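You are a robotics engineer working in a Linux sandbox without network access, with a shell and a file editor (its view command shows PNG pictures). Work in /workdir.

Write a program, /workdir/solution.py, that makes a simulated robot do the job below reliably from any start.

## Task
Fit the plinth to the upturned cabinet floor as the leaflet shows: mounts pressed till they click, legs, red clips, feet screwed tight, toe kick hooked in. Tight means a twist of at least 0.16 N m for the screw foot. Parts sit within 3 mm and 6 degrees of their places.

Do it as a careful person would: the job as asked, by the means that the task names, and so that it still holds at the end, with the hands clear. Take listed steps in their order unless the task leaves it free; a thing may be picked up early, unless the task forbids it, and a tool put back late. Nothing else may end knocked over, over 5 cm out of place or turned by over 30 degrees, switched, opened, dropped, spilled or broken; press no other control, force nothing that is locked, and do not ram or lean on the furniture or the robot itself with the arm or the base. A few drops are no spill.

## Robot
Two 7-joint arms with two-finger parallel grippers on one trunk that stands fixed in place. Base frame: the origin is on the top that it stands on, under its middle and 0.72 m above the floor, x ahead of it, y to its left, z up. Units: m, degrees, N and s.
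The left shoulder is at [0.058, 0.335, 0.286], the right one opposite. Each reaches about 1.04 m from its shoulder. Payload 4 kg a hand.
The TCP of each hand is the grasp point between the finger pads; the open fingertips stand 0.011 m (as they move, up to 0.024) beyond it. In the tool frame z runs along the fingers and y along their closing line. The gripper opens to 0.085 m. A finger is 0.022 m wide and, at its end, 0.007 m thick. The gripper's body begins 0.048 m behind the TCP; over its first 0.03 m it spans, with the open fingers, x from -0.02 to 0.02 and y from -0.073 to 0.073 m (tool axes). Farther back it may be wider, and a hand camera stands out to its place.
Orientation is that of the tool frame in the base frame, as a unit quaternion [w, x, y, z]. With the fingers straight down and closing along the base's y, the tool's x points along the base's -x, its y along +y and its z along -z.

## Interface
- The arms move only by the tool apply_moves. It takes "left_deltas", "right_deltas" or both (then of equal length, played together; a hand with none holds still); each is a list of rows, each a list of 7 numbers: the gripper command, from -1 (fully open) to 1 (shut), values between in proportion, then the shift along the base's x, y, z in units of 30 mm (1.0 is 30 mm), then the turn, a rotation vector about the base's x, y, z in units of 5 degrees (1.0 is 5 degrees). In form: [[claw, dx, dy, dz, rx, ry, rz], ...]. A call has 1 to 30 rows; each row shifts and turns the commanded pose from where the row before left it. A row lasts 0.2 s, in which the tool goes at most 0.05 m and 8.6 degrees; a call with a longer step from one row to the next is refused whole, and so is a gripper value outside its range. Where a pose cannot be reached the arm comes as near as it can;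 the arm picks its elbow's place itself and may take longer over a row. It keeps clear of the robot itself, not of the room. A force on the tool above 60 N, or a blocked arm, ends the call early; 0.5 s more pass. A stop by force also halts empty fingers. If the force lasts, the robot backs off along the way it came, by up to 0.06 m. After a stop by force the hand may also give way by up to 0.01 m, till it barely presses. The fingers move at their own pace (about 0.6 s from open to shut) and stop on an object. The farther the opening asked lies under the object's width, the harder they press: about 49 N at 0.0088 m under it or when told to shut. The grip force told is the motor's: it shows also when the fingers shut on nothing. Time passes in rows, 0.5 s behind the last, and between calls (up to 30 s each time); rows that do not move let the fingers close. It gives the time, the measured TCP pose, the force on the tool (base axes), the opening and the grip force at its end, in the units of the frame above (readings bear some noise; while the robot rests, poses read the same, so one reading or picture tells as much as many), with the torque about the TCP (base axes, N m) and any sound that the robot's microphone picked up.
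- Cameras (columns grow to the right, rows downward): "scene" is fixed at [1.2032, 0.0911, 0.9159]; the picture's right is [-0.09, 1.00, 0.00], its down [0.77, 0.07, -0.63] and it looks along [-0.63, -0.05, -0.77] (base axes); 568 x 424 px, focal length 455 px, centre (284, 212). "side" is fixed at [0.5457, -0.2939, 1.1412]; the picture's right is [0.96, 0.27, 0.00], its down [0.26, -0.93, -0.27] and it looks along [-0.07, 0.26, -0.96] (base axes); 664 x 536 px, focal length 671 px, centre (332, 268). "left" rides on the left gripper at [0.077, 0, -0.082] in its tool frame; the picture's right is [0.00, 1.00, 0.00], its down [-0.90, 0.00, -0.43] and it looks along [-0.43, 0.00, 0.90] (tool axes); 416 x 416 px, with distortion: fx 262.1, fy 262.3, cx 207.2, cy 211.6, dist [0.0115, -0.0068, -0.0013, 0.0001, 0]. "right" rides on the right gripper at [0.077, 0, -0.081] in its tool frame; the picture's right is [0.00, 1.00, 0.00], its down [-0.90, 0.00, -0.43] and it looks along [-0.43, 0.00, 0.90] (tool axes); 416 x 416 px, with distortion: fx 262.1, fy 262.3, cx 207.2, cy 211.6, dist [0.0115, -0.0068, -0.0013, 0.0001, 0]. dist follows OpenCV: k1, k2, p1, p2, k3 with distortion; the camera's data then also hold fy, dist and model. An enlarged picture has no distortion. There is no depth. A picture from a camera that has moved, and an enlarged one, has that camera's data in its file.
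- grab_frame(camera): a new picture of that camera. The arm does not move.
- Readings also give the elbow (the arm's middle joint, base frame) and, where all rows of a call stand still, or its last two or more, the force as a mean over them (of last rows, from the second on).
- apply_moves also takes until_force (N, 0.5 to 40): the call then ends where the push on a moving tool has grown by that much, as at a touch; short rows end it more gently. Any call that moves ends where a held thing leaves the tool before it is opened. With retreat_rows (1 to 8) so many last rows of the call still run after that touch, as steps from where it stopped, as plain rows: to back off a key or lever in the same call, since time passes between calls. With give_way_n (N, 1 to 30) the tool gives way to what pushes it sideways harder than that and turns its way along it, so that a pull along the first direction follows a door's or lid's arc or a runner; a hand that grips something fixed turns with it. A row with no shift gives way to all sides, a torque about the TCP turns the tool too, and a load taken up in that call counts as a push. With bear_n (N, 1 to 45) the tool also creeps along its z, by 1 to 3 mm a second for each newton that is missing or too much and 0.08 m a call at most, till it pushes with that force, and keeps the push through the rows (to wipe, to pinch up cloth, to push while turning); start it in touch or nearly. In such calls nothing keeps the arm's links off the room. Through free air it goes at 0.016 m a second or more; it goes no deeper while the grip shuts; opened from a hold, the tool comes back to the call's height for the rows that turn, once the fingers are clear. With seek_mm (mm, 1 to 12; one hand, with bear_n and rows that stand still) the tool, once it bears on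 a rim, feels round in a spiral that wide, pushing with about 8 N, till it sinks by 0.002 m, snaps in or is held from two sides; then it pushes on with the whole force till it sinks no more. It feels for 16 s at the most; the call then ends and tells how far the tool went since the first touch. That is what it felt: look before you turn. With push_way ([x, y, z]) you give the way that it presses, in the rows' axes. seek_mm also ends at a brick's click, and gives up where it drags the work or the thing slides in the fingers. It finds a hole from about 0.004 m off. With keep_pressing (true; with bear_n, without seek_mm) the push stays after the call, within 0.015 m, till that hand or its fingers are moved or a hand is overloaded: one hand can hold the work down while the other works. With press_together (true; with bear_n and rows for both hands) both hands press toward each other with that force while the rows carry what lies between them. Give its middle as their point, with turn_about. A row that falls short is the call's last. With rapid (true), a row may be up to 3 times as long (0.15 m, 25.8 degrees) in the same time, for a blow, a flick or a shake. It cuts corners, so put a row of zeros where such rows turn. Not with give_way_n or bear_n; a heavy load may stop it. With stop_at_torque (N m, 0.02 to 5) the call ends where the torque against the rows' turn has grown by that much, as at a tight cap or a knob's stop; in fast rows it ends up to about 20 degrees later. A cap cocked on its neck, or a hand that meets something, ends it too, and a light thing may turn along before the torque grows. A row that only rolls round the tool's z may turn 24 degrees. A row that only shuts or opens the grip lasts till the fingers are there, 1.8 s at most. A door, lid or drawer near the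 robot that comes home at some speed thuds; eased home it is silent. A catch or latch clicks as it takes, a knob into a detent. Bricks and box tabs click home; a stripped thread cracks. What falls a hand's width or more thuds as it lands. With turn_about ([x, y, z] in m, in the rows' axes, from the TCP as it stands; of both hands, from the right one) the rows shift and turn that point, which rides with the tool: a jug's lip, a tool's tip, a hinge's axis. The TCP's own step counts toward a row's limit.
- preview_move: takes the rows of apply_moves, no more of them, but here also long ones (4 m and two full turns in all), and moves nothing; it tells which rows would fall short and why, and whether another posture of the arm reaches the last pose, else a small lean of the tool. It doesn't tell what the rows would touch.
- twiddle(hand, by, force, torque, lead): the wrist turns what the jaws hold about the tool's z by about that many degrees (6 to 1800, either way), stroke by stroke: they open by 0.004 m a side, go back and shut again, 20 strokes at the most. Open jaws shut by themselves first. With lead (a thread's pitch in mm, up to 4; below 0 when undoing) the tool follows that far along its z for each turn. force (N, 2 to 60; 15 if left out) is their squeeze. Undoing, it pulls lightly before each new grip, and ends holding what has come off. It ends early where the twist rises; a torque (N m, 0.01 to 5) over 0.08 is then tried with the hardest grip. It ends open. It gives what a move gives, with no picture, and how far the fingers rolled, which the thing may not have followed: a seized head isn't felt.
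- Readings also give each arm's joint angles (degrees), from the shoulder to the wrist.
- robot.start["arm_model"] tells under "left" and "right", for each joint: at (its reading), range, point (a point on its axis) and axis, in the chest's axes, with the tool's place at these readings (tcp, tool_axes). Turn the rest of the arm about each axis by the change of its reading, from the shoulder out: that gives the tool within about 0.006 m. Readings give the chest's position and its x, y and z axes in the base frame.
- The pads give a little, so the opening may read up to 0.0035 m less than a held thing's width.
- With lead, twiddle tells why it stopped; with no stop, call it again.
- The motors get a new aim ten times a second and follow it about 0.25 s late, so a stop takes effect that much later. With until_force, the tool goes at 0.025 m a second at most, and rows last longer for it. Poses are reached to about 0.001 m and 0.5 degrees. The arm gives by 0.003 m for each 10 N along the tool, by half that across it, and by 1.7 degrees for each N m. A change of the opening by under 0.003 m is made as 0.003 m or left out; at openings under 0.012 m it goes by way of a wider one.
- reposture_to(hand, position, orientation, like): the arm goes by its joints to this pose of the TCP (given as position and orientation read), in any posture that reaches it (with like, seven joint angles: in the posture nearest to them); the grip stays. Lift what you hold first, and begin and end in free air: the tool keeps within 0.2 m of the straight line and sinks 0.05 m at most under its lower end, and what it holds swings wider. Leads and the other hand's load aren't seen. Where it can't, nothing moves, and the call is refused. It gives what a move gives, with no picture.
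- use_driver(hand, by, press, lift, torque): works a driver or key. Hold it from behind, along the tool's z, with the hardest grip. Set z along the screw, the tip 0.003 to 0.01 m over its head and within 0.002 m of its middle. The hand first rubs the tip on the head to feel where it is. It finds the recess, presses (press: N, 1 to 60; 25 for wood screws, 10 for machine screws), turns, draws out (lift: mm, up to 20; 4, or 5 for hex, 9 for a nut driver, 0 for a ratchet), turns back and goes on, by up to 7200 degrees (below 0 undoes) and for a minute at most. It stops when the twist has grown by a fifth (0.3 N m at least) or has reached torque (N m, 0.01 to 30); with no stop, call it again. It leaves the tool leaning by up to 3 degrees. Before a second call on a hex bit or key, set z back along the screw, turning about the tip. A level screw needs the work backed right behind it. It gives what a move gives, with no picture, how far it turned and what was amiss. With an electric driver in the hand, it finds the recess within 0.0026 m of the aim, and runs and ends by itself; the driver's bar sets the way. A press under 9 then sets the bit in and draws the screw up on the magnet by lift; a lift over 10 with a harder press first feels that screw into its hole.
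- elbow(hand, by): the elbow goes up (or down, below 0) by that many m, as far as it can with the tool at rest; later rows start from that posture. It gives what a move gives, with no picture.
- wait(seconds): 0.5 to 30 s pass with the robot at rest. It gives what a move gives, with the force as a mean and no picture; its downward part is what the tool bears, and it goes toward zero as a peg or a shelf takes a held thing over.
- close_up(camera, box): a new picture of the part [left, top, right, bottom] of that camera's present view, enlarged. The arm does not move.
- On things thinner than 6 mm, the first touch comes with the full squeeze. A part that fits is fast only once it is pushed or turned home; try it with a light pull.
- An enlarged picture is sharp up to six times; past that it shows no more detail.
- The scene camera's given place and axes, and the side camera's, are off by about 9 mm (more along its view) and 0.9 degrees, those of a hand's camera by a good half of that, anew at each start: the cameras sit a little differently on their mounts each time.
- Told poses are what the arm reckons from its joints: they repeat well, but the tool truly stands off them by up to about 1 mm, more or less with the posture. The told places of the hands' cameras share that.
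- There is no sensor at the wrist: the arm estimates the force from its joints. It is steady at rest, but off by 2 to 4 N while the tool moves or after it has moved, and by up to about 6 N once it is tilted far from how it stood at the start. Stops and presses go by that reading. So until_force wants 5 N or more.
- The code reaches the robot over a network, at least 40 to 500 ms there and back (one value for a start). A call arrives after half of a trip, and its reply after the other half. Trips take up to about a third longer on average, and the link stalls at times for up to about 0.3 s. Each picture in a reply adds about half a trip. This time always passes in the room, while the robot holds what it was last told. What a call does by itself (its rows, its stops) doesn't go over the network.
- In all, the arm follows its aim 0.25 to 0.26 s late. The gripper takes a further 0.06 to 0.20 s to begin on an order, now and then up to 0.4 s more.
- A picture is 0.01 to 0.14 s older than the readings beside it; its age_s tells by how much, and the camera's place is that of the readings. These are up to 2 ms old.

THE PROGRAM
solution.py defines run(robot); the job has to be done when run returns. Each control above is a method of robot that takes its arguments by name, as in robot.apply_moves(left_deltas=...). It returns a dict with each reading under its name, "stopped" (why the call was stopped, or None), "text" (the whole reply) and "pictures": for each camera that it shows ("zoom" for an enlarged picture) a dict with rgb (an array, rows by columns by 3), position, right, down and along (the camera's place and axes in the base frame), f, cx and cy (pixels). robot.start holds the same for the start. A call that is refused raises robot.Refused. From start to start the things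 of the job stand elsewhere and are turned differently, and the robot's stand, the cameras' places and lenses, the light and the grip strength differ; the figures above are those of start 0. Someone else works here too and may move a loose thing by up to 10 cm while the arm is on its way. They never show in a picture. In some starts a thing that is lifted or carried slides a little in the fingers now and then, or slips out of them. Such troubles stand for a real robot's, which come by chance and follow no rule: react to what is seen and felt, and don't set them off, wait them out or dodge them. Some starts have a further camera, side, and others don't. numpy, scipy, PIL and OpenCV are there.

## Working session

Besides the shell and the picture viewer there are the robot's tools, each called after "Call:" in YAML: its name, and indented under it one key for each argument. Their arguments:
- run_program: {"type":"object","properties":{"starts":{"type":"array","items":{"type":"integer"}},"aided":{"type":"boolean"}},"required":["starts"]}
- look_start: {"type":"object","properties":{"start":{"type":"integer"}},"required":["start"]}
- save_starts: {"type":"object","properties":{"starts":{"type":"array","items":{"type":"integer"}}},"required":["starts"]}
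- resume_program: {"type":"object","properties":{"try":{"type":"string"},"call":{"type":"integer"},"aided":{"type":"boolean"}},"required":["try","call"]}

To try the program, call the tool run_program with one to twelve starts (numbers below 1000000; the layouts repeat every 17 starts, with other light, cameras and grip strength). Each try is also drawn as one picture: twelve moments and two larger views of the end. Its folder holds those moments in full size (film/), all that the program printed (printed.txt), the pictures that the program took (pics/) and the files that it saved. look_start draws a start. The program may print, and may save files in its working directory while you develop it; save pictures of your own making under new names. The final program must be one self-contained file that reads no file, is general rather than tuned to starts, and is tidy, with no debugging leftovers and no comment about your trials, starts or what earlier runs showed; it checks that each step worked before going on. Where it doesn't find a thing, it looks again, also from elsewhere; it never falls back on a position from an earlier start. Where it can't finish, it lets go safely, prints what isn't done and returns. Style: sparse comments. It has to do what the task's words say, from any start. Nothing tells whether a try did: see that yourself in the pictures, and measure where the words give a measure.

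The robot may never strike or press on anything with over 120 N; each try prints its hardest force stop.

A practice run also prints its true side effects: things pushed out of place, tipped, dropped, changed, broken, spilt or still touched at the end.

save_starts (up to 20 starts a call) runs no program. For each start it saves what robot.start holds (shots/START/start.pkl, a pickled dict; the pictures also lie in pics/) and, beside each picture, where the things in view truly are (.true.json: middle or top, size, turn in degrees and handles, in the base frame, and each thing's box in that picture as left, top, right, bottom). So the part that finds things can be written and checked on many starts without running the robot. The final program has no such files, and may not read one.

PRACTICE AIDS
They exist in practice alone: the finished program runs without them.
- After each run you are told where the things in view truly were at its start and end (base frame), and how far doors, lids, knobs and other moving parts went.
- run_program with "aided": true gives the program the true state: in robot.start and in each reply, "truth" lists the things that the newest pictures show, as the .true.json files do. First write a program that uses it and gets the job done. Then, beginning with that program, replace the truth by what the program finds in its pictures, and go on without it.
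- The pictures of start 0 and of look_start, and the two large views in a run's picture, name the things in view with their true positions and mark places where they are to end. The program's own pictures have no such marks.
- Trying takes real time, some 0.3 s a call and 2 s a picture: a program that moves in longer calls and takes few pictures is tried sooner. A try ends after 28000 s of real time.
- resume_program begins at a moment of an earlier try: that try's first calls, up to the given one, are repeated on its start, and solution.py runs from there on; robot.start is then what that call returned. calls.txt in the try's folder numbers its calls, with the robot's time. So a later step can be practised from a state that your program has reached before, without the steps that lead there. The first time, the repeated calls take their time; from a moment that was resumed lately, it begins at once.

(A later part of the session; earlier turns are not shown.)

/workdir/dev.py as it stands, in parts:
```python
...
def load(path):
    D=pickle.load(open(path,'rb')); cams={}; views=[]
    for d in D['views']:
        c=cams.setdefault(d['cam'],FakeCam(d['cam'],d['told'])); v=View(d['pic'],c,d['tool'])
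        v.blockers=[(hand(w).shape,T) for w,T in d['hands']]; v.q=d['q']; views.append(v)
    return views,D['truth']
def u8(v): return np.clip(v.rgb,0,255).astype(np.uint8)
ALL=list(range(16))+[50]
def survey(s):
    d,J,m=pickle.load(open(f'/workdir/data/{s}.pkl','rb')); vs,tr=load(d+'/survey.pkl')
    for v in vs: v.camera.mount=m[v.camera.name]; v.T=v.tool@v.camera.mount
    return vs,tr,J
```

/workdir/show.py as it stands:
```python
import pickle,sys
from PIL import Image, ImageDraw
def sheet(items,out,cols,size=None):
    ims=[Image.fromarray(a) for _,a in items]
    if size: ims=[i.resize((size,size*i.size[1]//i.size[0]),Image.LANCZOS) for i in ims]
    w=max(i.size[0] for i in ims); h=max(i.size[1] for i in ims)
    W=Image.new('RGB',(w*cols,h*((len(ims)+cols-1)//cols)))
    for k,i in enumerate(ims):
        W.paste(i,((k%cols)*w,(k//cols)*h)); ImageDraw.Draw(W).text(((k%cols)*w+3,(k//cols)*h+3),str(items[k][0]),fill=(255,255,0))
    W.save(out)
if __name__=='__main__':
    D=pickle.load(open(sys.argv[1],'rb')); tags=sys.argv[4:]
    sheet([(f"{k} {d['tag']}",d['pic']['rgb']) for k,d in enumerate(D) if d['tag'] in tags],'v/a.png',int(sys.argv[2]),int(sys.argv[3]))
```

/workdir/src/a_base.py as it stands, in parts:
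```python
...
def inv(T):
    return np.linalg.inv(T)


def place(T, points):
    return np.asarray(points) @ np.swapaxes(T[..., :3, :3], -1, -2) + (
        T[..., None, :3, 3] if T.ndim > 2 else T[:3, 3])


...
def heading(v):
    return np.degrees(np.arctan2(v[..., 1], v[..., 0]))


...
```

View /workdir/start0/pics/000_scene.png

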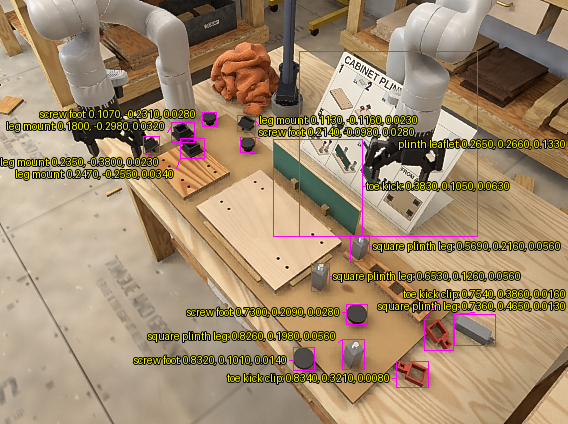

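View /workdir/v/a.png

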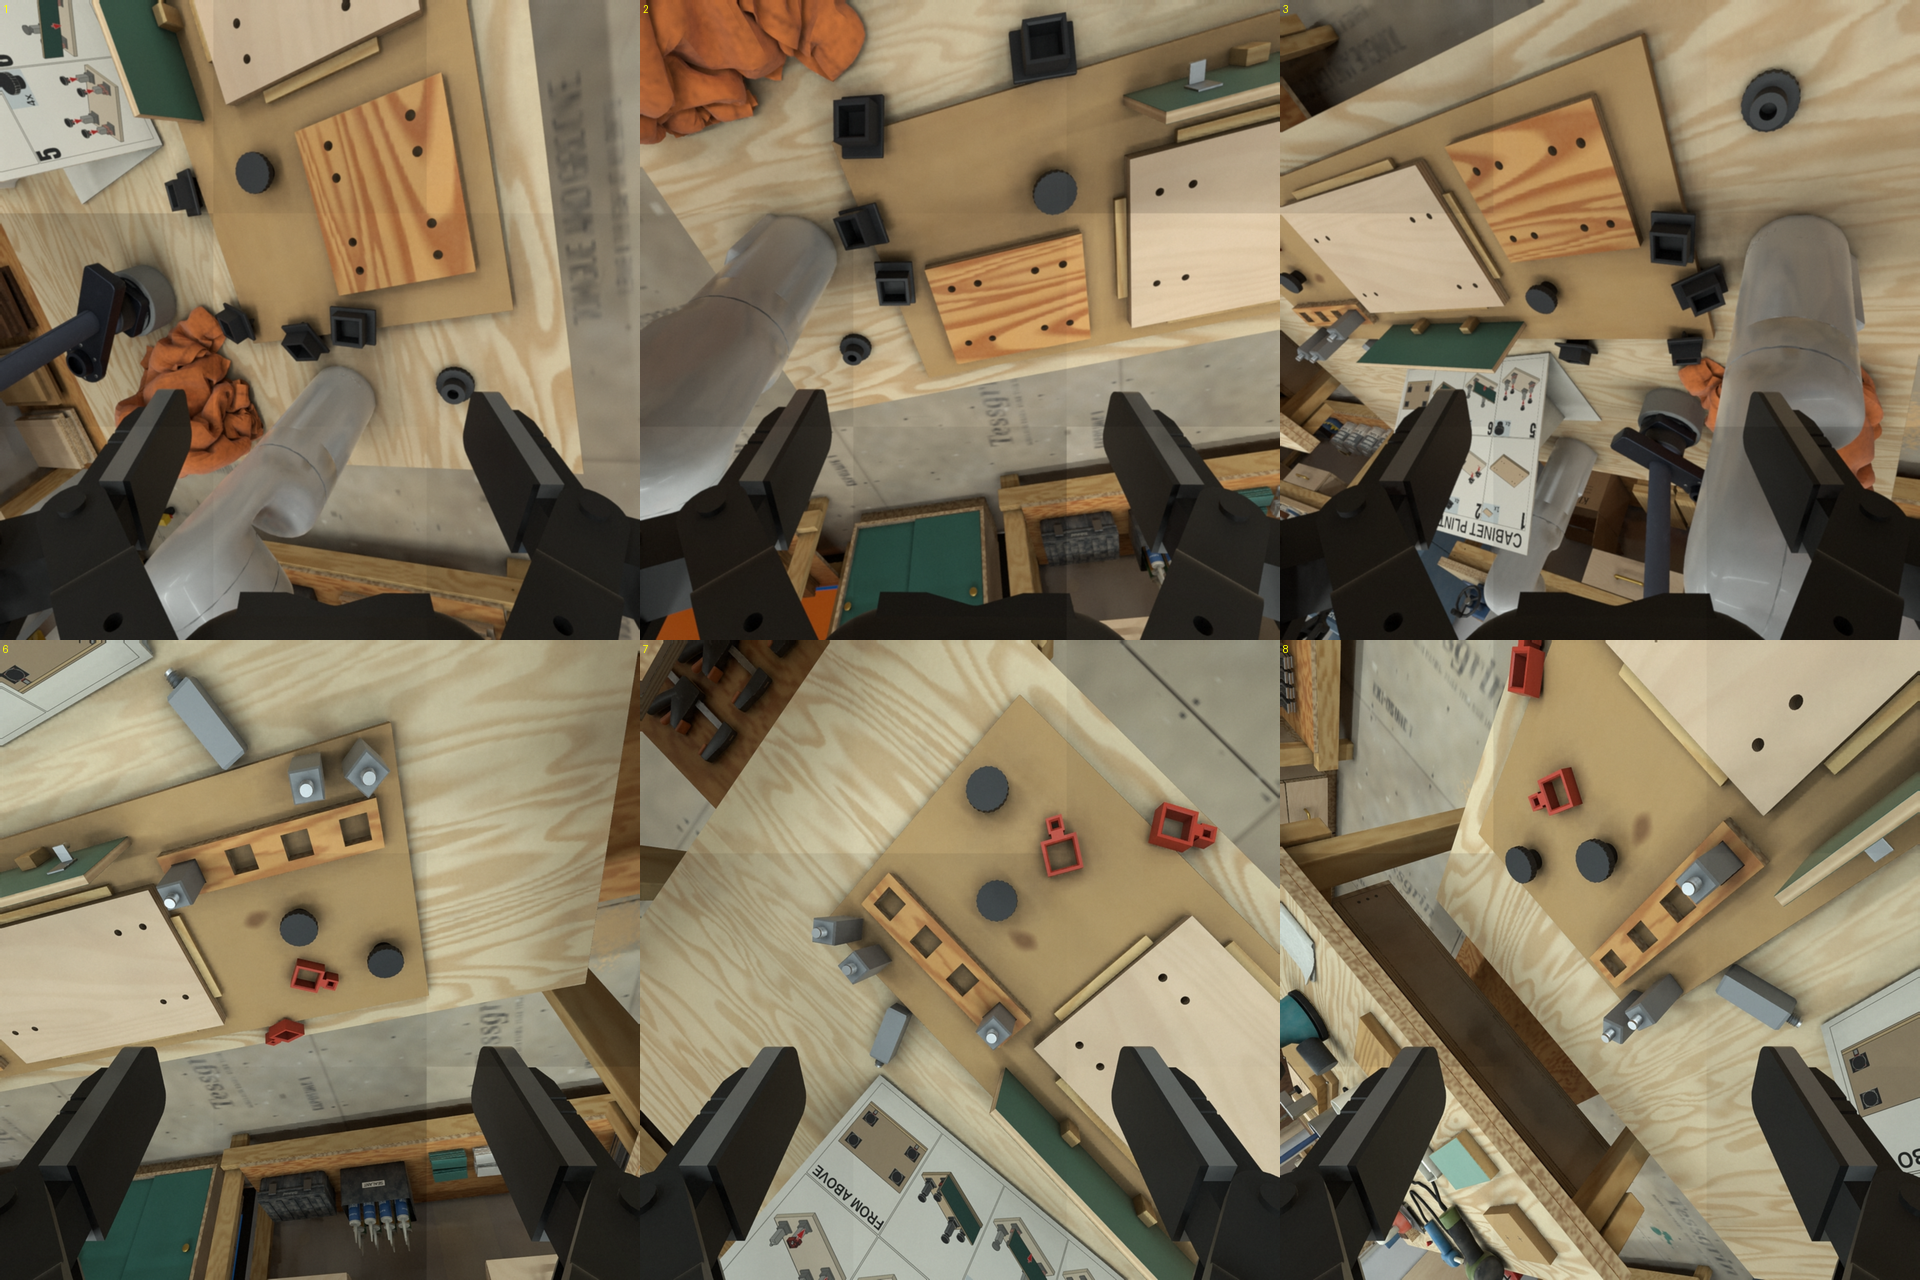

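```bash
cd /workdir; cat geo_parts2.py; cat prep.py; ls data; python3 -c "
from dev import *
vs,tr,J=survey(3)
for t in tr: print(t)
print(J)
for v in vs: print(v.camera.name,v.size,v.f,v.eye)
"
```

```text
from geo_parts import *
def mount(p):
    return Shape([[rect(p['px'],p['py'],p['z0']),rect(p['px'],p['py'],p['z1'])],
      [rect(18,18,p['z1']),rect(18,18,18),rect(14.85,14.85,18),rect(13.35,13.35,16.5),rect(13.35,13.35,p['zf'])]]+
      [[circle(p['r0'],-18,x),circle(p['r1'],-12,x),circle(p['r1'],p['z0'],x)] for x in(-16,16)],1.5)
def kick(p):
    L=[block(-160,160,p['y0'],5,-49,49)]
    for x in(-p['x'],p['x']):
        L+=[block(x-p['pw'],x+p['pw'],5,p['py'],p['pz0'],p['pz1']),block(x-p['aw'],x+p['aw'],p['py'],p['ay'],p['az0'],p['az1']),
            [circle(p['r0'],p['z0'],x,p['y'],8),circle(p['r'],p['z1'],x,p['y'],8),circle(p['r'],p['az0'],x,p['y'],8)]]
    return Shape(L,1.5)
if __name__=='__main__':
  out=[]
  dims(mount,dict(px=27.8,py=21.8,z0=-5.7,z1=-1.3,zf=-1,r0=1.6,r1=3.9),range(40,46),ini([.3185,-.1845,.034],45,[.3188,-.1856,.0561],135))
  out+=dims(leg,dict(b=11.5,z0=-38.5,z1=26.5,t=11.5,z2=29.5,r=5.2,z3=39.5,r1=4.8,z4=41.5),range(48,55),ini([.569,.216,.0555],45,[.569,.216,.0796],135))[:2]
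  dims(foot,dict(b=6.2,z0=-14,s=13,z1=4),range(56,62),ini([.679,.245,.028],45,[.6791,.2451,.0478],135))
  vs=[V(k) for k in range(72,78)]
  T=pose([.353,.125,.049],turn(Z,-134))@pose([0,-.008,0])
  T=fit(Shape([block(-160,160,-5,5,-49,49)]),T,vs,(4,3,3,2,2,1,1,1)); print(T)
  out+=[(72,ortho(vs[0],T@pose([.115,.005,0],np.c_[X,Z,-Y]),-30,50,-55,55,4,5)),(72,ortho(vs[0],T@pose([.115,.018,0],np.c_[X,Z,-Y]),-30,50,-55,55,4,5)),
    (73,ortho(vs[1],T@pose([.115,0,0],np.c_[Y,Z,X]),-30,50,-55,55,4,5)),(76,ortho(vs[4],T@pose([-.115,0,0],np.c_[Y,Z,X]),-30,50,-55,55,4,5)),(74,ortho(vs[2],T@pose([.115,0,0.049]),-30,50,-55,55,4,5))]
  sheet(out,'v/a.png',4)
from dev import *
import os
for d in glob.glob('runs/012_*')+glob.glob('runs/013_*')+['runs/011_start12']:
    vs,tr=load(d+'/survey.pkl'); J=find_floor(vs[0]); J,n=calibrate(vs,J); s=int(d.split('start')[1])
    pickle.dump((d,J,{v.camera.name:v.camera.mount for v in vs}),open(f'data/{s}.pkl','wb')); print(s,J[:2,3],n,len(tr),end=' | ')
0.pkl
1.pkl
10.pkl
11.pkl
12.pkl
13.pkl
14.pkl
15.pkl
2.pkl
3.pkl
4.pkl
5.pkl
50.pkl
6.pkl
7.pkl
8.pkl
9.pkl
{'name': 'square plinth leg', 'centre': [0.569, 0.216, 0.056], 'size': [0.026, 0.026, 0.083], 'yaw': 45.0, 'tilt': 0, 'foot_top_z': [0.014, 0.097]}
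{'name': 'square plinth leg', 'centre': [0.631, 0.365, 0.056], 'size': [0.026, 0.026, 0.083], 'yaw': 130.0, 'tilt': 0, 'foot_top_z': [0.014, 0.097]}
{'name': 'square plinth leg', 'centre': [0.531, 0.355, 0.013], 'size': [0.026, 0.026, 0.083], 'yaw': -113.0, 'tilt': 90, 'foot_top_z': [0.0, 0.026]}
{'name': 'square plinth leg', 'centre': [0.668, 0.397, 0.056], 'size': [0.026, 0.026, 0.083], 'yaw': -98.0, 'tilt': 0, 'foot_top_z': [0.014, 0.097]}
{'name': 'toe kick clip', 'centre': [0.768, 0.038, 0.016], 'size': [0.036, 0.057, 0.016], 'yaw': -12.0, 'tilt': 23, 'foot_top_z': [-0.003, 0.035]}
{'name': 'toe kick clip', 'centre': [0.757, 0.157, 0.022], 'size': [0.036, 0.057, 0.016], 'yaw': 104.0, 'tilt': 0, 'foot_top_z': [0.014, 0.03]}
{'name': 'toe kick', 'centre': [0.383, 0.105, 0.063], 'size': [0.32, 0.026, 0.098], 'yaw': 45.0, 'tilt': 0, 'foot_top_z': [0.014, 0.112]}
{'name': 'leg mount', 'centre': [0.114, -0.251, 0.024], 'size': [0.056, 0.044, 0.036], 'yaw': 52.0, 'tilt': 29, 'foot_top_z': [-0.009, 0.056]}
{'name': 'leg mount', 'centre': [0.074, -0.157, 0.023], 'size': [0.056, 0.044, 0.036], 'yaw': 118.0, 'tilt': 31, 'foot_top_z': [-0.01, 0.057]}
{'name': 'leg mount', 'centre': [0.188, -0.022, 0.016], 'size': [0.056, 0.044, 0.036], 'yaw': -142.0, 'tilt': 30, 'foot_top_z': [-0.01, 0.043]}
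{'name': 'leg mount', 'centre': [0.175, -0.292, 0.032], 'size': [0.056, 0.044, 0.036], 'yaw': -59.0, 'tilt': 0, 'foot_top_z': [0.014, 0.05]}
{'name': 'screw foot', 'centre': [0.267, -0.111, 0.028], 'size': [0.043, 0.043, 0.028], 'yaw': -165.0, 'tilt': 0, 'foot_top_z': [0.014, 0.042]}
{'name': 'screw foot', 'centre': [0.174, -0.429, 0.014], 'size': [0.043, 0.043, 0.028], 'yaw': 19.0, 'tilt': 180, 'foot_top_z': [0.0, 0.028]}
{'name': 'screw foot', 'centre': [0.7, 0.219, 0.028], 'size': [0.043, 0.043, 0.028], 'yaw': 45.0, 'tilt': 0, 'foot_top_z': [0.014, 0.042]}
{'name': 'screw foot', 'centre': [0.812, 0.231, 0.028], 'size': [0.043, 0.043, 0.028], 'yaw': 138.0, 'tilt': 0, 'foot_top_z': [0.014, 0.042]}
{'name': 'upturned cabinet floor', 'centre': [0.499, -0.011, 0.023], 'size': [0.32, 0.21, 0.018], 'yaw': 45.0, 'tilt': 0, 'foot_top_z': [0.014, 0.032]}
{'name': 'orange t-shirt', 'centre': [-0.102, -0.149, 0.044], 'corners': [[-0.201, -0.158, 0.061], [-0.089, -0.263, 0.003], [0.048, -0.09, 0.007], [-0.091, -0.018, 0.002]], 'top_z': 0.144, 'own_corners': [[-0.03, -0.21, 0.003], [-0.122, -0.155, 0.002], [0.046, -0.115, 0.012], [-0.096, -0.24, 0.001]], 'lies_open': 0.12, 'neck': [-0.157, -0.049, 0.005]}
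{'name': 'plinth leaflet', 'centre': [0.272, 0.265, 0.133], 'size': [0.42, 0.193, 0.265], 'yaw': 53.0, 'tilt': 0, 'foot_top_z': [0.0, 0.265]}
[[ 0.7065 -0.7078  0.      0.498 ]
 [ 0.7078  0.7065  0.     -0.0103]
 [ 0.      0.      1.      0.    ]
 [ 0.      0.      0.      1.    ]]
scene [1704 1272] 1290.3000000000002 [1.0948 0.2233 0.854 ]
right [1248 1248] 786.3000000000001 [ 0.4017 -0.3248  0.4445]
right [1248 1248] 786.3000000000001 [ 0.118  -0.0464  0.4432]
right [1248 1248] 786.3000000000001 [ 0.2274 -0.5278  0.3772]
right [832 832] 524.2 [ 0.3074 -0.0192  0.3803]
right [832 832] 524.2 [0.4799 0.161  0.3802]
left [1248 1248] 786.3000000000001 [0.6014 0.4361 0.4297]
left [1248 1248] 786.3000000000001 [0.7025 0.168  0.4677]
left [1248 1248] 786.3000000000001 [0.4452 0.1128 0.3637]
left [832 832] 524.2 [ 0.3145 -0.0151  0.3676]
left [832 832] 524.2 [ 0.4827 -0.1849  0.3664]
```

```bash
cd /workdir; cat geo_parts.py; cat geo_cal.py; cat exp6.py | head -80
```

```text
from geo_cal import *
def mount(p):
    c=p['c']
    return Shape([[rect(p['px']-c,p['py']-c,p['z0']),rect(p['px'],p['py'],p['z0']+c),rect(p['px'],p['py'],p['z1']-c),rect(p['px']-c,p['py']-c,p['z1'])],
      [rect(18,18,p['z1']),rect(18,18,18),rect(p['i1'],p['i1'],18),rect(p['i0'],p['i0'],p['zi']),rect(p['i0'],p['i0'],p['zf'])]]+
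      [[circle(p['r0'],p['zp'],x),circle(p['r1'],p['zt'],x),circle(p['r1'],p['z0'],x)] for x in(-16,16)],1.5)
def leg(p):
    return Shape([[rect(p['b'],p['b'],-41.5),rect(13,13,p['z0']),rect(13,13,p['z1']),rect(p['t'],p['t'],p['z2'])],
      [circle(p['r'],p['z2'],n=16),circle(p['r'],p['z3'],n=16),circle(p['r1'],p['z4'],n=16)]],1.5)
def foot(p):
    return Shape([[circle(*a,n=24) for a in[(p['b'],0),(p['b'],p['z0']),(p['s'],p['z0']),(p['s'],p['z1']),(21.3,p['z1']),(21.3,14)]]],1.5)
def clip(p):
    h=p['h']; e=p['e']; y=p['y']
    def tube(o,i,i1,zc,y): return [rect(o,o,-h,0,y),rect(o,o,h,0,y),rect(i1,i1,h,0,y),rect(i,i,zc,0,y),rect(i,i,-h,0,y),rect(o,o,-h,0,y)]
    n=p['n']
    return Shape([tube(18,p['i'],p['i1'],p['zc'],0),tube(e,p['j'],p['j1'],p['zj'],y),block(-n,n,y+e,-18,-h,h)],1.5,
        seam=lambda a,b,c:(abs(a)<n-.1)&(b<-17.9)&(b>y+e-.1))
def dims(fn,p,ks,init,fixed=()):
    vs=[V(k) for k in ks]; S=fn(p); Ts=[]
    for k,v in zip(ks,vs):
        d=D[k]; T=init(d)
        if 'other' in d or 'hand' in d['tag']:
            pp,R,w=d['other'] if 'other' in d else (d['p'],d['R'],d['w']); w*=500; tip=np.sqrt(57.15**2-(w-5)**2)-32.5
            v.blockers=[(Shape([block(-12,12,w,w+14,-60,tip+1),block(-12,12,-w-14,-w,-60,tip+1),block(-20,20,w+1,70,-100,tip-38),block(-20,20,-70,-w-1,-100,tip-38)]),pose(pp,R))]
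        Ts.append(fit(S,T,[v],(4,3,3,2,2,1.5,1.5,1,1)))
    names=[n for n in p if n not in fixed]
    for reach in (2,2,1.5,1.5,1,1,.7,.7,.5,.5,.5):
        S=fn(p); dP=[]
        for n in names:
            S2=fn({**p,n:p[n]+1e-5}); dP.append((S2.points-S.points)/1e-5 if S2.points.shape==S.points.shape else 0*S.points)
        dP=np.array(dP); N=len(names); H=np.eye(N+6*len(vs))*1e-9; H[:N,:N]+=np.eye(N)*1e-7; g=np.zeros(len(H)); ms=[]
        for i,(v,T) in enumerate(zip(vs,Ts)):
            seen,_,ol=in_sight(S,T,v); m,w,J=edge_terms(S,T,v,seen,reach*MM); w=w/(1+(2.5*m/reach/MM)**2)
            A=np.zeros((len(m),len(H))); A[:,N+6*i:N+6*i+6]=J; A[:,:N]=np.einsum('ni,pni->np',J[:,:3]@T[:3,:3],dP[:,seen])
            H+=A.T@(A*w[:,None]); g+=A.T@(w*m); ms.append(np.sqrt((w*m*m).sum()/w.sum())*1e3)
        s=-np.linalg.solve(H,g)
        for j,n in enumerate(names): p[n]+=s[j]
        Ts=[pose(T[:3,3]+s[N+6*i:N+6*i+3],Rotation.from_rotvec(s[N+6*i+3:N+6*i+6]).as_matrix()@T[:3,:3]) for i,T in enumerate(Ts)]
    print(fn.__name__,{k:round(float(v),2) for k,v in p.items()},np.array(ms).round(2))
    for k,T in zip(ks,Ts):
        e=inv(init(D[k]))@T; print('   ',k,e[:3,3]*1e3,rotvec(e[:3,:3]).round(1))
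    return [(k,overlay(v,[(fn(p),T)])) for k,v,T in zip(ks,vs,Ts)]
def ini(c,yaw,tcp,tyaw):
    P=pose(c,turn(Z,yaw)); G=inv(pose(tcp,turn(Z,tyaw)@np.diag([-1.,1,-1])))@P
    return lambda d: P if 'pre' in d['tag'] else (pose(*d['other'][:2]) if 'other' in d else pose(d['p'],d['R']))@G
if __name__=='__main__':
  out=[]
  out+=dims(mount,dict(px=28,py=22,z0=-6,z1=-1,c=.6,i1=14.5,i0=13.3,zi=16,zf=2,r0=2,r1=3.9,zp=-18,zt=-12),range(40,48),ini([.3185,-.1845,.034],45,[.3188,-.1856,.0561],135))[:7:2]
  out+=dims(leg,dict(b=11,z0=-37.5,z1=28,t=11,z2=30.5,r=5,z3=40,r1=4,z4=41.5),range(48,56),ini([.569,.216,.0555],45,[.569,.216,.0796],135))[:7:2]
  out+=dims(foot,dict(b=5.5,z0=-14,s=12,z1=4),range(56,64),ini([.679,.245,.028],45,[.6791,.2451,.0478],135))[:7:2]
  out+=dims(clip,dict(h=8,e=7.5,y=-31.5,i=13.5,i1=15,zc=6,j=3.5,j1=5,zj=6,n=5),range(64,72),ini([.5445,.2945,.022],21,[.5445,.2939,.0371],111))[:7:2]
  sheet(out,'v/a.png',4,340)
from dev import *
D=pickle.load(open('runs/008_start1/geo1.pkl','rb'))
HP=np.array([[sx*x,y,0] for sx in(-1,1) for y in(-0.045,0.065) for x in(0.099,0.131)])
RN=Rotation.from_rotvec([-20.03,-20.0,88.42],degrees=True).as_matrix()
def told(d):
    p=d['pic']; Rc=Rotation.from_matrix(np.c_[p['right'],p['down'],p['along']]).as_matrix()
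    return pose(d['p']+Rc@RN.T@np.array([0.077,0,-0.0815]),Rc)
def blobs(v):
    g=v.rgb.mean(2); bg=cv2.medianBlur(g.astype(np.uint8),61).astype(np.float32)
    n,lab,st,cen=cv2.connectedComponentsWithStats((g<0.62*bg).astype(np.uint8))
    return [cen[i] for i in range(1,n) if 80<st[i,4]<600 and .7<st[i,2]/st[i,3]<1.4 and st[i,4]>.68*st[i,2]*st[i,3]]
J0=pose([0.4985,-0.0106,0.032],turn(Z,45)); CAL={}
for side in('left','right'):
    O=[]
    for d in D:
        if d['tag']=='cal' and d['side']==side:
            v=View(d['pic'],told(d))
            for c in blobs(v):
                e=np.linalg.norm(place(J0,HP)-v.on_plane(c,0.032),axis=1)
                if e.min()<0.014: O.append((e.argmin(),v,c))
    def res(x):
        K=pose(x[:3],Rotation.from_rotvec(x[3:6]).as_matrix()); H=place(pose([x[6],x[7],0])@J0@pose(R=turn(Z,x[8])),HP); out=[]
        for i,v,c in O:
            q=place(inv(v.T@K),H[i]); out+=list((q[:2]/q[2]-(c-v.centre)/v.f)*q[2]*1000)
        return np.array(out)
    s=least_squares(res,np.zeros(9),loss='soft_l1',f_scale=0.3); x=s.x
    CAL[side]=pose(x[:3],Rotation.from_rotvec(x[3:6]).as_matrix())
    if __name__=='__main__': print(side,len(O),x[:3]*1e3,np.degrees(x[3:6]),x[6:8]*1e3,x[8],np.sqrt(np.mean(s.fun**2)))
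def V(k): return View(D[k]['pic'],told(D[k])@CAL[D[k]['side']])
def ortho(v,T,x0,x1,y0,y1,s,grid=10):
    xs=np.arange(x0,x1,1/s); ys=np.arange(y1,y0,-1/s)
    P=place(T,np.stack([*np.meshgrid(xs,ys),np.zeros((len(ys),len(xs)))],-1)*MM)
    uv=v.project(P); im=np.clip(255*(v.sample(uv)/255)**0.6,0,255).astype(np.uint8); im[((uv<0)|(uv>v.size)).any(-1)]=0
    for x in range(int(np.ceil(x0/grid)*grid),x1,grid):
        c=int((x-x0)*s); im[::(2 if x%(5*grid)==0 else 5),c]=(255,0,0)
        if x%(5*grid)==0: cv2.putText(im,str(x),(c+2,24),0,.4,(255,255,0))
    for y in range(int(np.ceil((y0+1)/grid)*grid),y1,grid):
        c=int((y1-y)*s); im[c,::(2 if y%(5*grid)==0 else 5)]=(255,0,0)
        if y%(5*grid)==0: cv2.putText(im,str(y),(2,c-2),0,.4,(255,255,0))
    return im
if __name__=='__main__':
    out=[]
    for k in(28,30,36):
        p,R,w=D[k]['other']; v=V(k)
        T=pose(p,R)@pose(R=np.c_[X,Z,-Y] if k==28 else np.c_[Y,Z,X])
        out.append((k,ortho(v,T,-110,120,-200,40,2.6)))
    sheet(out,'v/a.png',3)
def rep(robot,A,c,T,tag,near=True):
    q0=np.array(A.last[A.side+'_joint angles'])*c.signs
    Q,s=c.postures(T); k=(s+(np.nan_to_num(np.abs(Q-q0).max(-1))/200 if near else 0)).argmin(); t0=A.r.wait(seconds=.5)['time_s']
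    try:
        r=A.upd(robot.reposture_to(hand=A.side,position=list(T[:3,3]),orientation=R2quat(T[:3,:3]),like=list(Q[k]*c.signs)))
    except robot.Refused as e: log(tag,'REFUSED',e); return
    q=np.array(r[A.side+'_joint angles'])*c.signs
    P=c.forward(q0+np.linspace(0,1,30)[:,None]*(q-q0))[2][:,:3,3]
    log(tag,'dt',round(r['time_s']-t0,1),'dq',(q-q0).round(),'like err',(q-Q[k]).round(1),'perr',((A.p-T[:3,3])*1e3).round(1),rotvec(A.R@T[:3,:3].T).round(1),'zmin',P[:,2].min().round(3),r['stopped'],st(A)[-80:])
def run(robot):
    Lh,Rh=Arm(robot,'left'),Arm(robot,'right'); cl,cr=Chain([.06,.33,.2858]),Chain([.06,-.33,.2858])
    D=lambda p,yaw,t=0: pose(p,Rz(yaw)@Ry(t)@DOWN)
    rep(robot,Lh,cl,D([.5,.45,.3],90),'a',False)
    rep(robot,Lh,cl,D([.52,.45,.3],90),'small')
    rep(robot,Lh,cl,D([.52,.45,.3],180),'yaw')
    rep(robot,Lh,cl,D([.7,.2,.25],270),'b')
    rep(robot,Lh,cl,D([.5,.0,.25],100),'c')
    rep(robot,Lh,cl,D([.3,.75,.25],100),'d')
    rep(robot,Lh,cl,D([.5,.0,.25],60),'e')
    rep(robot,Lh,cl,D([.5,.5,.3],180),'f')
    rep(robot,Rh,cr,D([.2,-.3,.2],180,25),'g',False)
    rep(robot,Rh,cr,D([.5,-.3,.3],180),'h',False)
    # hand-over poses
    TL=pose([.55,.1,.25],np.c_[Z,-X,-Y]); TR=pose([.55,-.1,.25],np.c_[X,-Z,Y])
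    rep(robot,Lh,cl,TL,'hl',False); rep(robot,Rh,cr,TR,'hr',False)
    Lh.grip(0.026); Rh.grip(0.06)
    Lh.go([.55,.015,.25]); log(st(Lh))
    keep('v',robot.close_up(camera='right',box=[0,0,416,416]),Rh)
    for y in(-.05,-.03,-.02,-.01,-.005,0,.005,.01):
        r=Rh.go([.55,y,.25]); log(y,st(Rh),r['left_position'])
        if r['stopped']: break
    keep('v',robot.close_up(camera='right',box=[0,0,416,416]),Rh)
    robot.grab_frame(camera='scene')
    Rh.go([.55,-.1,.25]); 
    rep(robot,Rh,cr,D([.5,-.3,.3],180),'h',False); rep(robot,Lh,cl,D([.5,.5,.3],180),'f')
    dump('e6.pkl')
```

```bash
cd /workdir; python3 -c "
from dev import *
for s in ALL:
    d,J,m=pickle.load(open(f'/workdir/data/{s}.pkl','rb')); tr=pickle.load(open(d+'/survey.pkl','rb'))['truth']
    o=[]
    for t in sorted(tr,key=lambda t:t['name']):
        if 'tilt' in t and t['name'][:4] not in('uptu',):
            p=place(inv(J),t['centre'])*1e3
            o.append(f\"{dict(leg='M',scr='F',squ='L',pli='E').get(t['name'][:3],'C' if 'clip' in t['name'] else 'K')}{p[0]:.0f},{p[1]:.0f},{p[2]:.0f}/{t['tilt']}\")
    print(s,round(heading(J[:3,0])),' '.join(o))
"
```

```text
0 45 M-429,22,32/0 M-448,-75,23/31 M-351,5,34/0 M-347,198,23/31 E-0,25,21/0 E30,360,133/0 F-433,121,28/0 F-263,139,28/0 F319,-9,28/0 F314,-157,14/0 L210,110,56/0 L504,168,13/90 L379,-84,56/0 L205,-13,56/0 K-0,163,63/0 C471,-3,8/0 C461,99,16/17
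1 45 M-293,209,19/3 M-192,-66,30/30 M-419,38,32/0 M-251,4,34/0 E-0,24,21/0 E-34,380,133/0 F-219,228,14/180 F-346,99,28/0 F308,52,28/0 F204,-66,28/0 L210,109,56/0 L391,-80,56/0 L489,127,13/90 L398,182,56/0 K-8,198,49/0 C213,-156,15/28 C244,173,22/0
2 45 M-425,80,32/0 M-186,-108,30/30 M-441,-9,24/26 M-245,69,32/0 E-43,352,133/0 F-374,165,28/0 F-298,179,28/0 F305,20,28/0 F290,-161,14/0 L211,110,56/0 L217,8,56/0 L387,-82,56/0 L328,256,13/90 K1,163,63/0 C224,184,22/0 C375,187,22/0
3 45 M-442,102,24/29 M-403,196,23/31 M-227,211,16/30 M-428,30,32/0 E35,354,133/0 F-234,92,28/0 F-525,-67,14/180 F305,19,28/0 F393,-52,28/0 L210,110,56/0 L360,171,56/0 L282,235,13/90 L408,167,56/0 K0,163,63/0 C225,-157,16/23 C301,-65,22/0
4 45 M-429,-51,30/30 M-224,79,30/30 M-351,5,34/0 M-331,169,32/0 K814,190,189/0 E-0,25,21/0 E-40,353,133/0 F-424,119,28/0 F-227,156,28/0 F326,18,28/0 F384,-78,28/0 L210,110,56/0 L225,64,56/0 L356,255,13/90 L262,211,42/0 K-0,163,63/0 C306,-55,22/0 C482,-7,8/0
5 45 M-425,64,32/0 M-251,-80,34/0 M-304,193,23/31 M-251,5,34/0 E-16,368,133/0 F-414,174,28/0 F-415,-2,28/0 F308,-10,28/0 F289,259,14/180 L209,111,56/0 L147,207,42/0 L404,156,56/0 L224,53,56/0 K-1,164,63/0 C209,-86,22/0 C204,-10,22/0
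6 45 M-428,-87,32/0 M-249,-79,34/0 M-344,69,30/30 M-249,6,34/0 E1,25,21/0 E-14,377,133/0 F-346,265,14/180 F-228,130,28/0 F306,35,28/0 F202,245,14/180 L211,111,56/0 L275,-29,56/0 L220,-21,56/0 L385,190,56/0 K1,164,63/0 C270,186,22/0 C417,-70,22/0
7 90 M-427,51,30/30 M-249,-81,34/0 M-403,153,32/0 M-217,60,30/30 K815,190,189/0 E1,24,21/0 F-433,-74,28/0 F-198,174,28/0 F348,55,28/0 F502,-25,14/180 L211,110,56/0 L353,-166,42/0 L291,157,56/0 L257,266,13/90 K0,163,63/0 C359,177,22/0 C294,-105,22/0
8 90 M-293,209,23/31 M-250,-80,34/0 M-426,65,32/0 M-450,-74,24/26 K805,-39,189/0 K815,191,189/0 E0,25,21/0 E10,379,133/0 F-410,165,28/0 F-228,96,28/0 F283,-16,28/0 F309,-94,28/0 L210,110,56/0 L299,227,42/0 L296,165,56/0 L230,66,56/0 K0,164,63/0 C224,-129,22/0 C391,-88,22/0
9 45 M-245,62,30/30 M-309,157,32/0 M-448,-101,23/31 M-411,110,32/0 E-21,376,133/0 F-373,204,21/90 F-235,251,14/180 F316,-1,28/0 F216,-81,28/0 L210,110,56/0 L422,-40,56/0 L305,264,13/90 L171,246,13/90 K0,163,63/0 C234,16,22/0 C467,124,15/15
10 45 M-360,187,32/0 M-250,-80,34/0 M-282,211,19/3 M-312,113,32/0 E10,343,133/0 F-526,-15,14/180 F-420,-82,28/0 F371,54,28/0 F476,145,14/0 L210,111,56/0 L215,153,56/0 L470,-11,42/0 L244,27,56/0 K-0,164,63/0 C401,-63,22/0 C389,186,22/0
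11 90 M-388,159,32/0 M-193,-13,30/30 M-350,5,34/0 M-271,173,32/0 K805,-38,189/0 K815,192,189/0 E9,358,133/0 F-243,108,28/0 F-431,28,28/0 F305,21,28/0 F470,88,14/0 L210,111,56/0 L249,54,56/0 L212,-12,56/0 L281,-168,42/0 K-0,164,63/0 C302,-93,22/0 C444,-63,21/27
12 90 M-350,-80,34/0 M-285,204,23/31 M-393,142,32/0 M-470,-61,16/30 K815,189,189/0 E-0,25,21/0 E-32,374,133/0 F-293,111,28/0 F-416,54,28/0 F314,3,28/0 F333,203,21/90 L210,109,56/0 L211,-170,42/0 L397,-91,56/0 L248,207,42/0 K0,164,63/0 C390,29,22/0 C459,-45,8/0
13 45 M-350,-80,34/0 M-250,-80,34/0 M-432,-18,32/0 M-228,192,24/26 E-21,366,133/0 F-313,131,28/0 F-246,61,28/0 F289,32,28/0 F213,-40,28/0 L210,109,56/0 L272,209,42/0 L505,-56,13/90 L213,32,56/0 K0,163,63/0 C118,-156,17/20 C354,199,17/33
14 45 M-456,26,23/31 M-249,-81,34/0 M-318,179,32/0 M-421,-74,30/30 E37,364,133/0 F-388,147,28/0 F-316,72,28/0 F288,40,28/0 F222,30,28/0 L211,109,56/0 L514,148,13/90 L356,-74,56/0 L343,216,42/0 K1,163,63/0 C233,165,22/0 C483,81,8/0
15 45 M-423,-70,32/0 M-251,-80,34/0 M-326,217,16/30 M-230,221,21/102 K814,189,189/0 E-13,350,133/0 F-420,111,28/0 F-252,52,28/0 F308,-23,28/0 F437,-26,28/0 L209,110,56/0 L281,-99,56/0 L225,184,56/0 L256,230,42/0 K-0,163,63/0 C216,-106,22/0 C228,31,22/0
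50 45 M-487,-89,18/180 M-250,-80,34/0 M-350,75,32/0 M-272,232,16/30 E-6,378,133/0 F-399,180,28/0 F-204,69,28/0 F318,36,28/0 F458,91,14/0 L210,110,56/0 L250,231,42/0 L455,178,42/0 L264,171,56/0 K0,163,63/0 C207,-11,22/0 C379,-70,22/0
```

```bash
cd /workdir; python3 -c "
from dev import *
seen=set()
for s in ALL:
    d,J,m=pickle.load(open(f'/workdir/data/{s}.pkl','rb')); tr=pickle.load(open(d+'/survey.pkl','rb'))['truth']
    for t in tr:
        if t['name'] not in seen and t['name'][:4] not in('uptu','leg ','scre','squa','toe ','plin','oran'): print(t); seen.add(t['name'])
        if 'shirt' in t['name']: print(s,(place(inv(J),t['centre'])*1e3).round(),(place(inv(J),t['corners'])[:,:2]*1e3).round().tolist(),t['top_z'],'base',(place(inv(J),[[0,0,0],[.06,-.33,0],[.06,.33,0]])[:,:2]*1e3).round().tolist())
items=[]
for s in (1,7,9,12,15,50):
    vs,tr,J=survey(s); items.append((s,u8(vs[0])))
sheet(items,'v/a.png',3,660)
"
```

```text
0 [-523.  327.   44.] [[-599.0, 390.0], [-594.0, 237.0], [-375.0, 262.0], [-422.0, 412.0]] 0.144 base [[-345.0, 360.0], [-536.0, 84.0], [-69.0, 551.0]]
1 [-523.  326.   44.] [[-599.0, 390.0], [-594.0, 236.0], [-375.0, 262.0], [-423.0, 411.0]] 0.144 base [[-345.0, 359.0], [-536.0, 83.0], [-70.0, 550.0]]
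3 [-522.  327.   44.] [[-598.0, 390.0], [-594.0, 237.0], [-374.0, 262.0], [-422.0, 411.0]] 0.144 base [[-344.0, 360.0], [-536.0, 84.0], [-69.0, 550.0]]
{'name': 'painted trim', 'centre': [0.94, 0.7, 0.189], 'size': [0.22, 0.08, 0.018], 'yaw': -135.0, 'tilt': 0, 'foot_top_z': [0.18, 0.198]}
6 [-522.  327.   44.] [[-598.0, 391.0], [-593.0, 237.0], [-374.0, 263.0], [-421.0, 412.0]] 0.144 base [[-344.0, 361.0], [-535.0, 85.0], [-69.0, 552.0]]
7 [-523.  326.   44.] [[-598.0, 389.0], [-594.0, 236.0], [-375.0, 261.0], [-422.0, 411.0]] 0.144 base [[-45.0, 559.0], [-375.0, 499.0], [285.0, 500.0]]
{'name': 'lipping strip', 'centre': [0.6, 0.85, 0.189], 'size': [0.2, 0.08, 0.018], 'yaw': -90.0, 'tilt': 0, 'foot_top_z': [0.18, 0.198]}
8 [-523.  327.   44.] [[-598.0, 390.0], [-594.0, 237.0], [-375.0, 262.0], [-422.0, 412.0]] 0.144 base [[-45.0, 560.0], [-375.0, 500.0], [285.0, 500.0]]
9 [-522.  327.   44.] [[-599.0, 390.0], [-594.0, 237.0], [-375.0, 262.0], [-422.0, 411.0]] 0.144 base [[-345.0, 360.0], [-536.0, 84.0], [-69.0, 550.0]]
11 [-523.  327.   44.] [[-598.0, 390.0], [-594.0, 237.0], [-375.0, 262.0], [-422.0, 412.0]] 0.144 base [[-46.0, 560.0], [-375.0, 500.0], [285.0, 501.0]]
12 [-523.  327.   44.] [[-598.0, 390.0], [-594.0, 237.0], [-375.0, 262.0], [-422.0, 411.0]] 0.144 base [[-45.0, 560.0], [-375.0, 500.0], [285.0, 499.0]]
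13 [-522.  328.   44.] [[-598.0, 391.0], [-593.0, 237.0], [-375.0, 262.0], [-421.0, 412.0]] 0.144 base [[-345.0, 410.0], [-536.0, 135.0], [-68.0, 600.0]]
14 [-522.  327.   44.] [[-598.0, 390.0], [-593.0, 236.0], [-375.0, 262.0], [-421.0, 411.0]] 0.144 base [[-345.0, 409.0], [-535.0, 134.0], [-69.0, 600.0]]
50 [-522.  326.   44.] [[-598.0, 390.0], [-594.0, 236.0], [-374.0, 262.0], [-422.0, 411.0]] 0.144 base [[-345.0, 359.0], [-536.0, 84.0], [-69.0, 550.0]]
```

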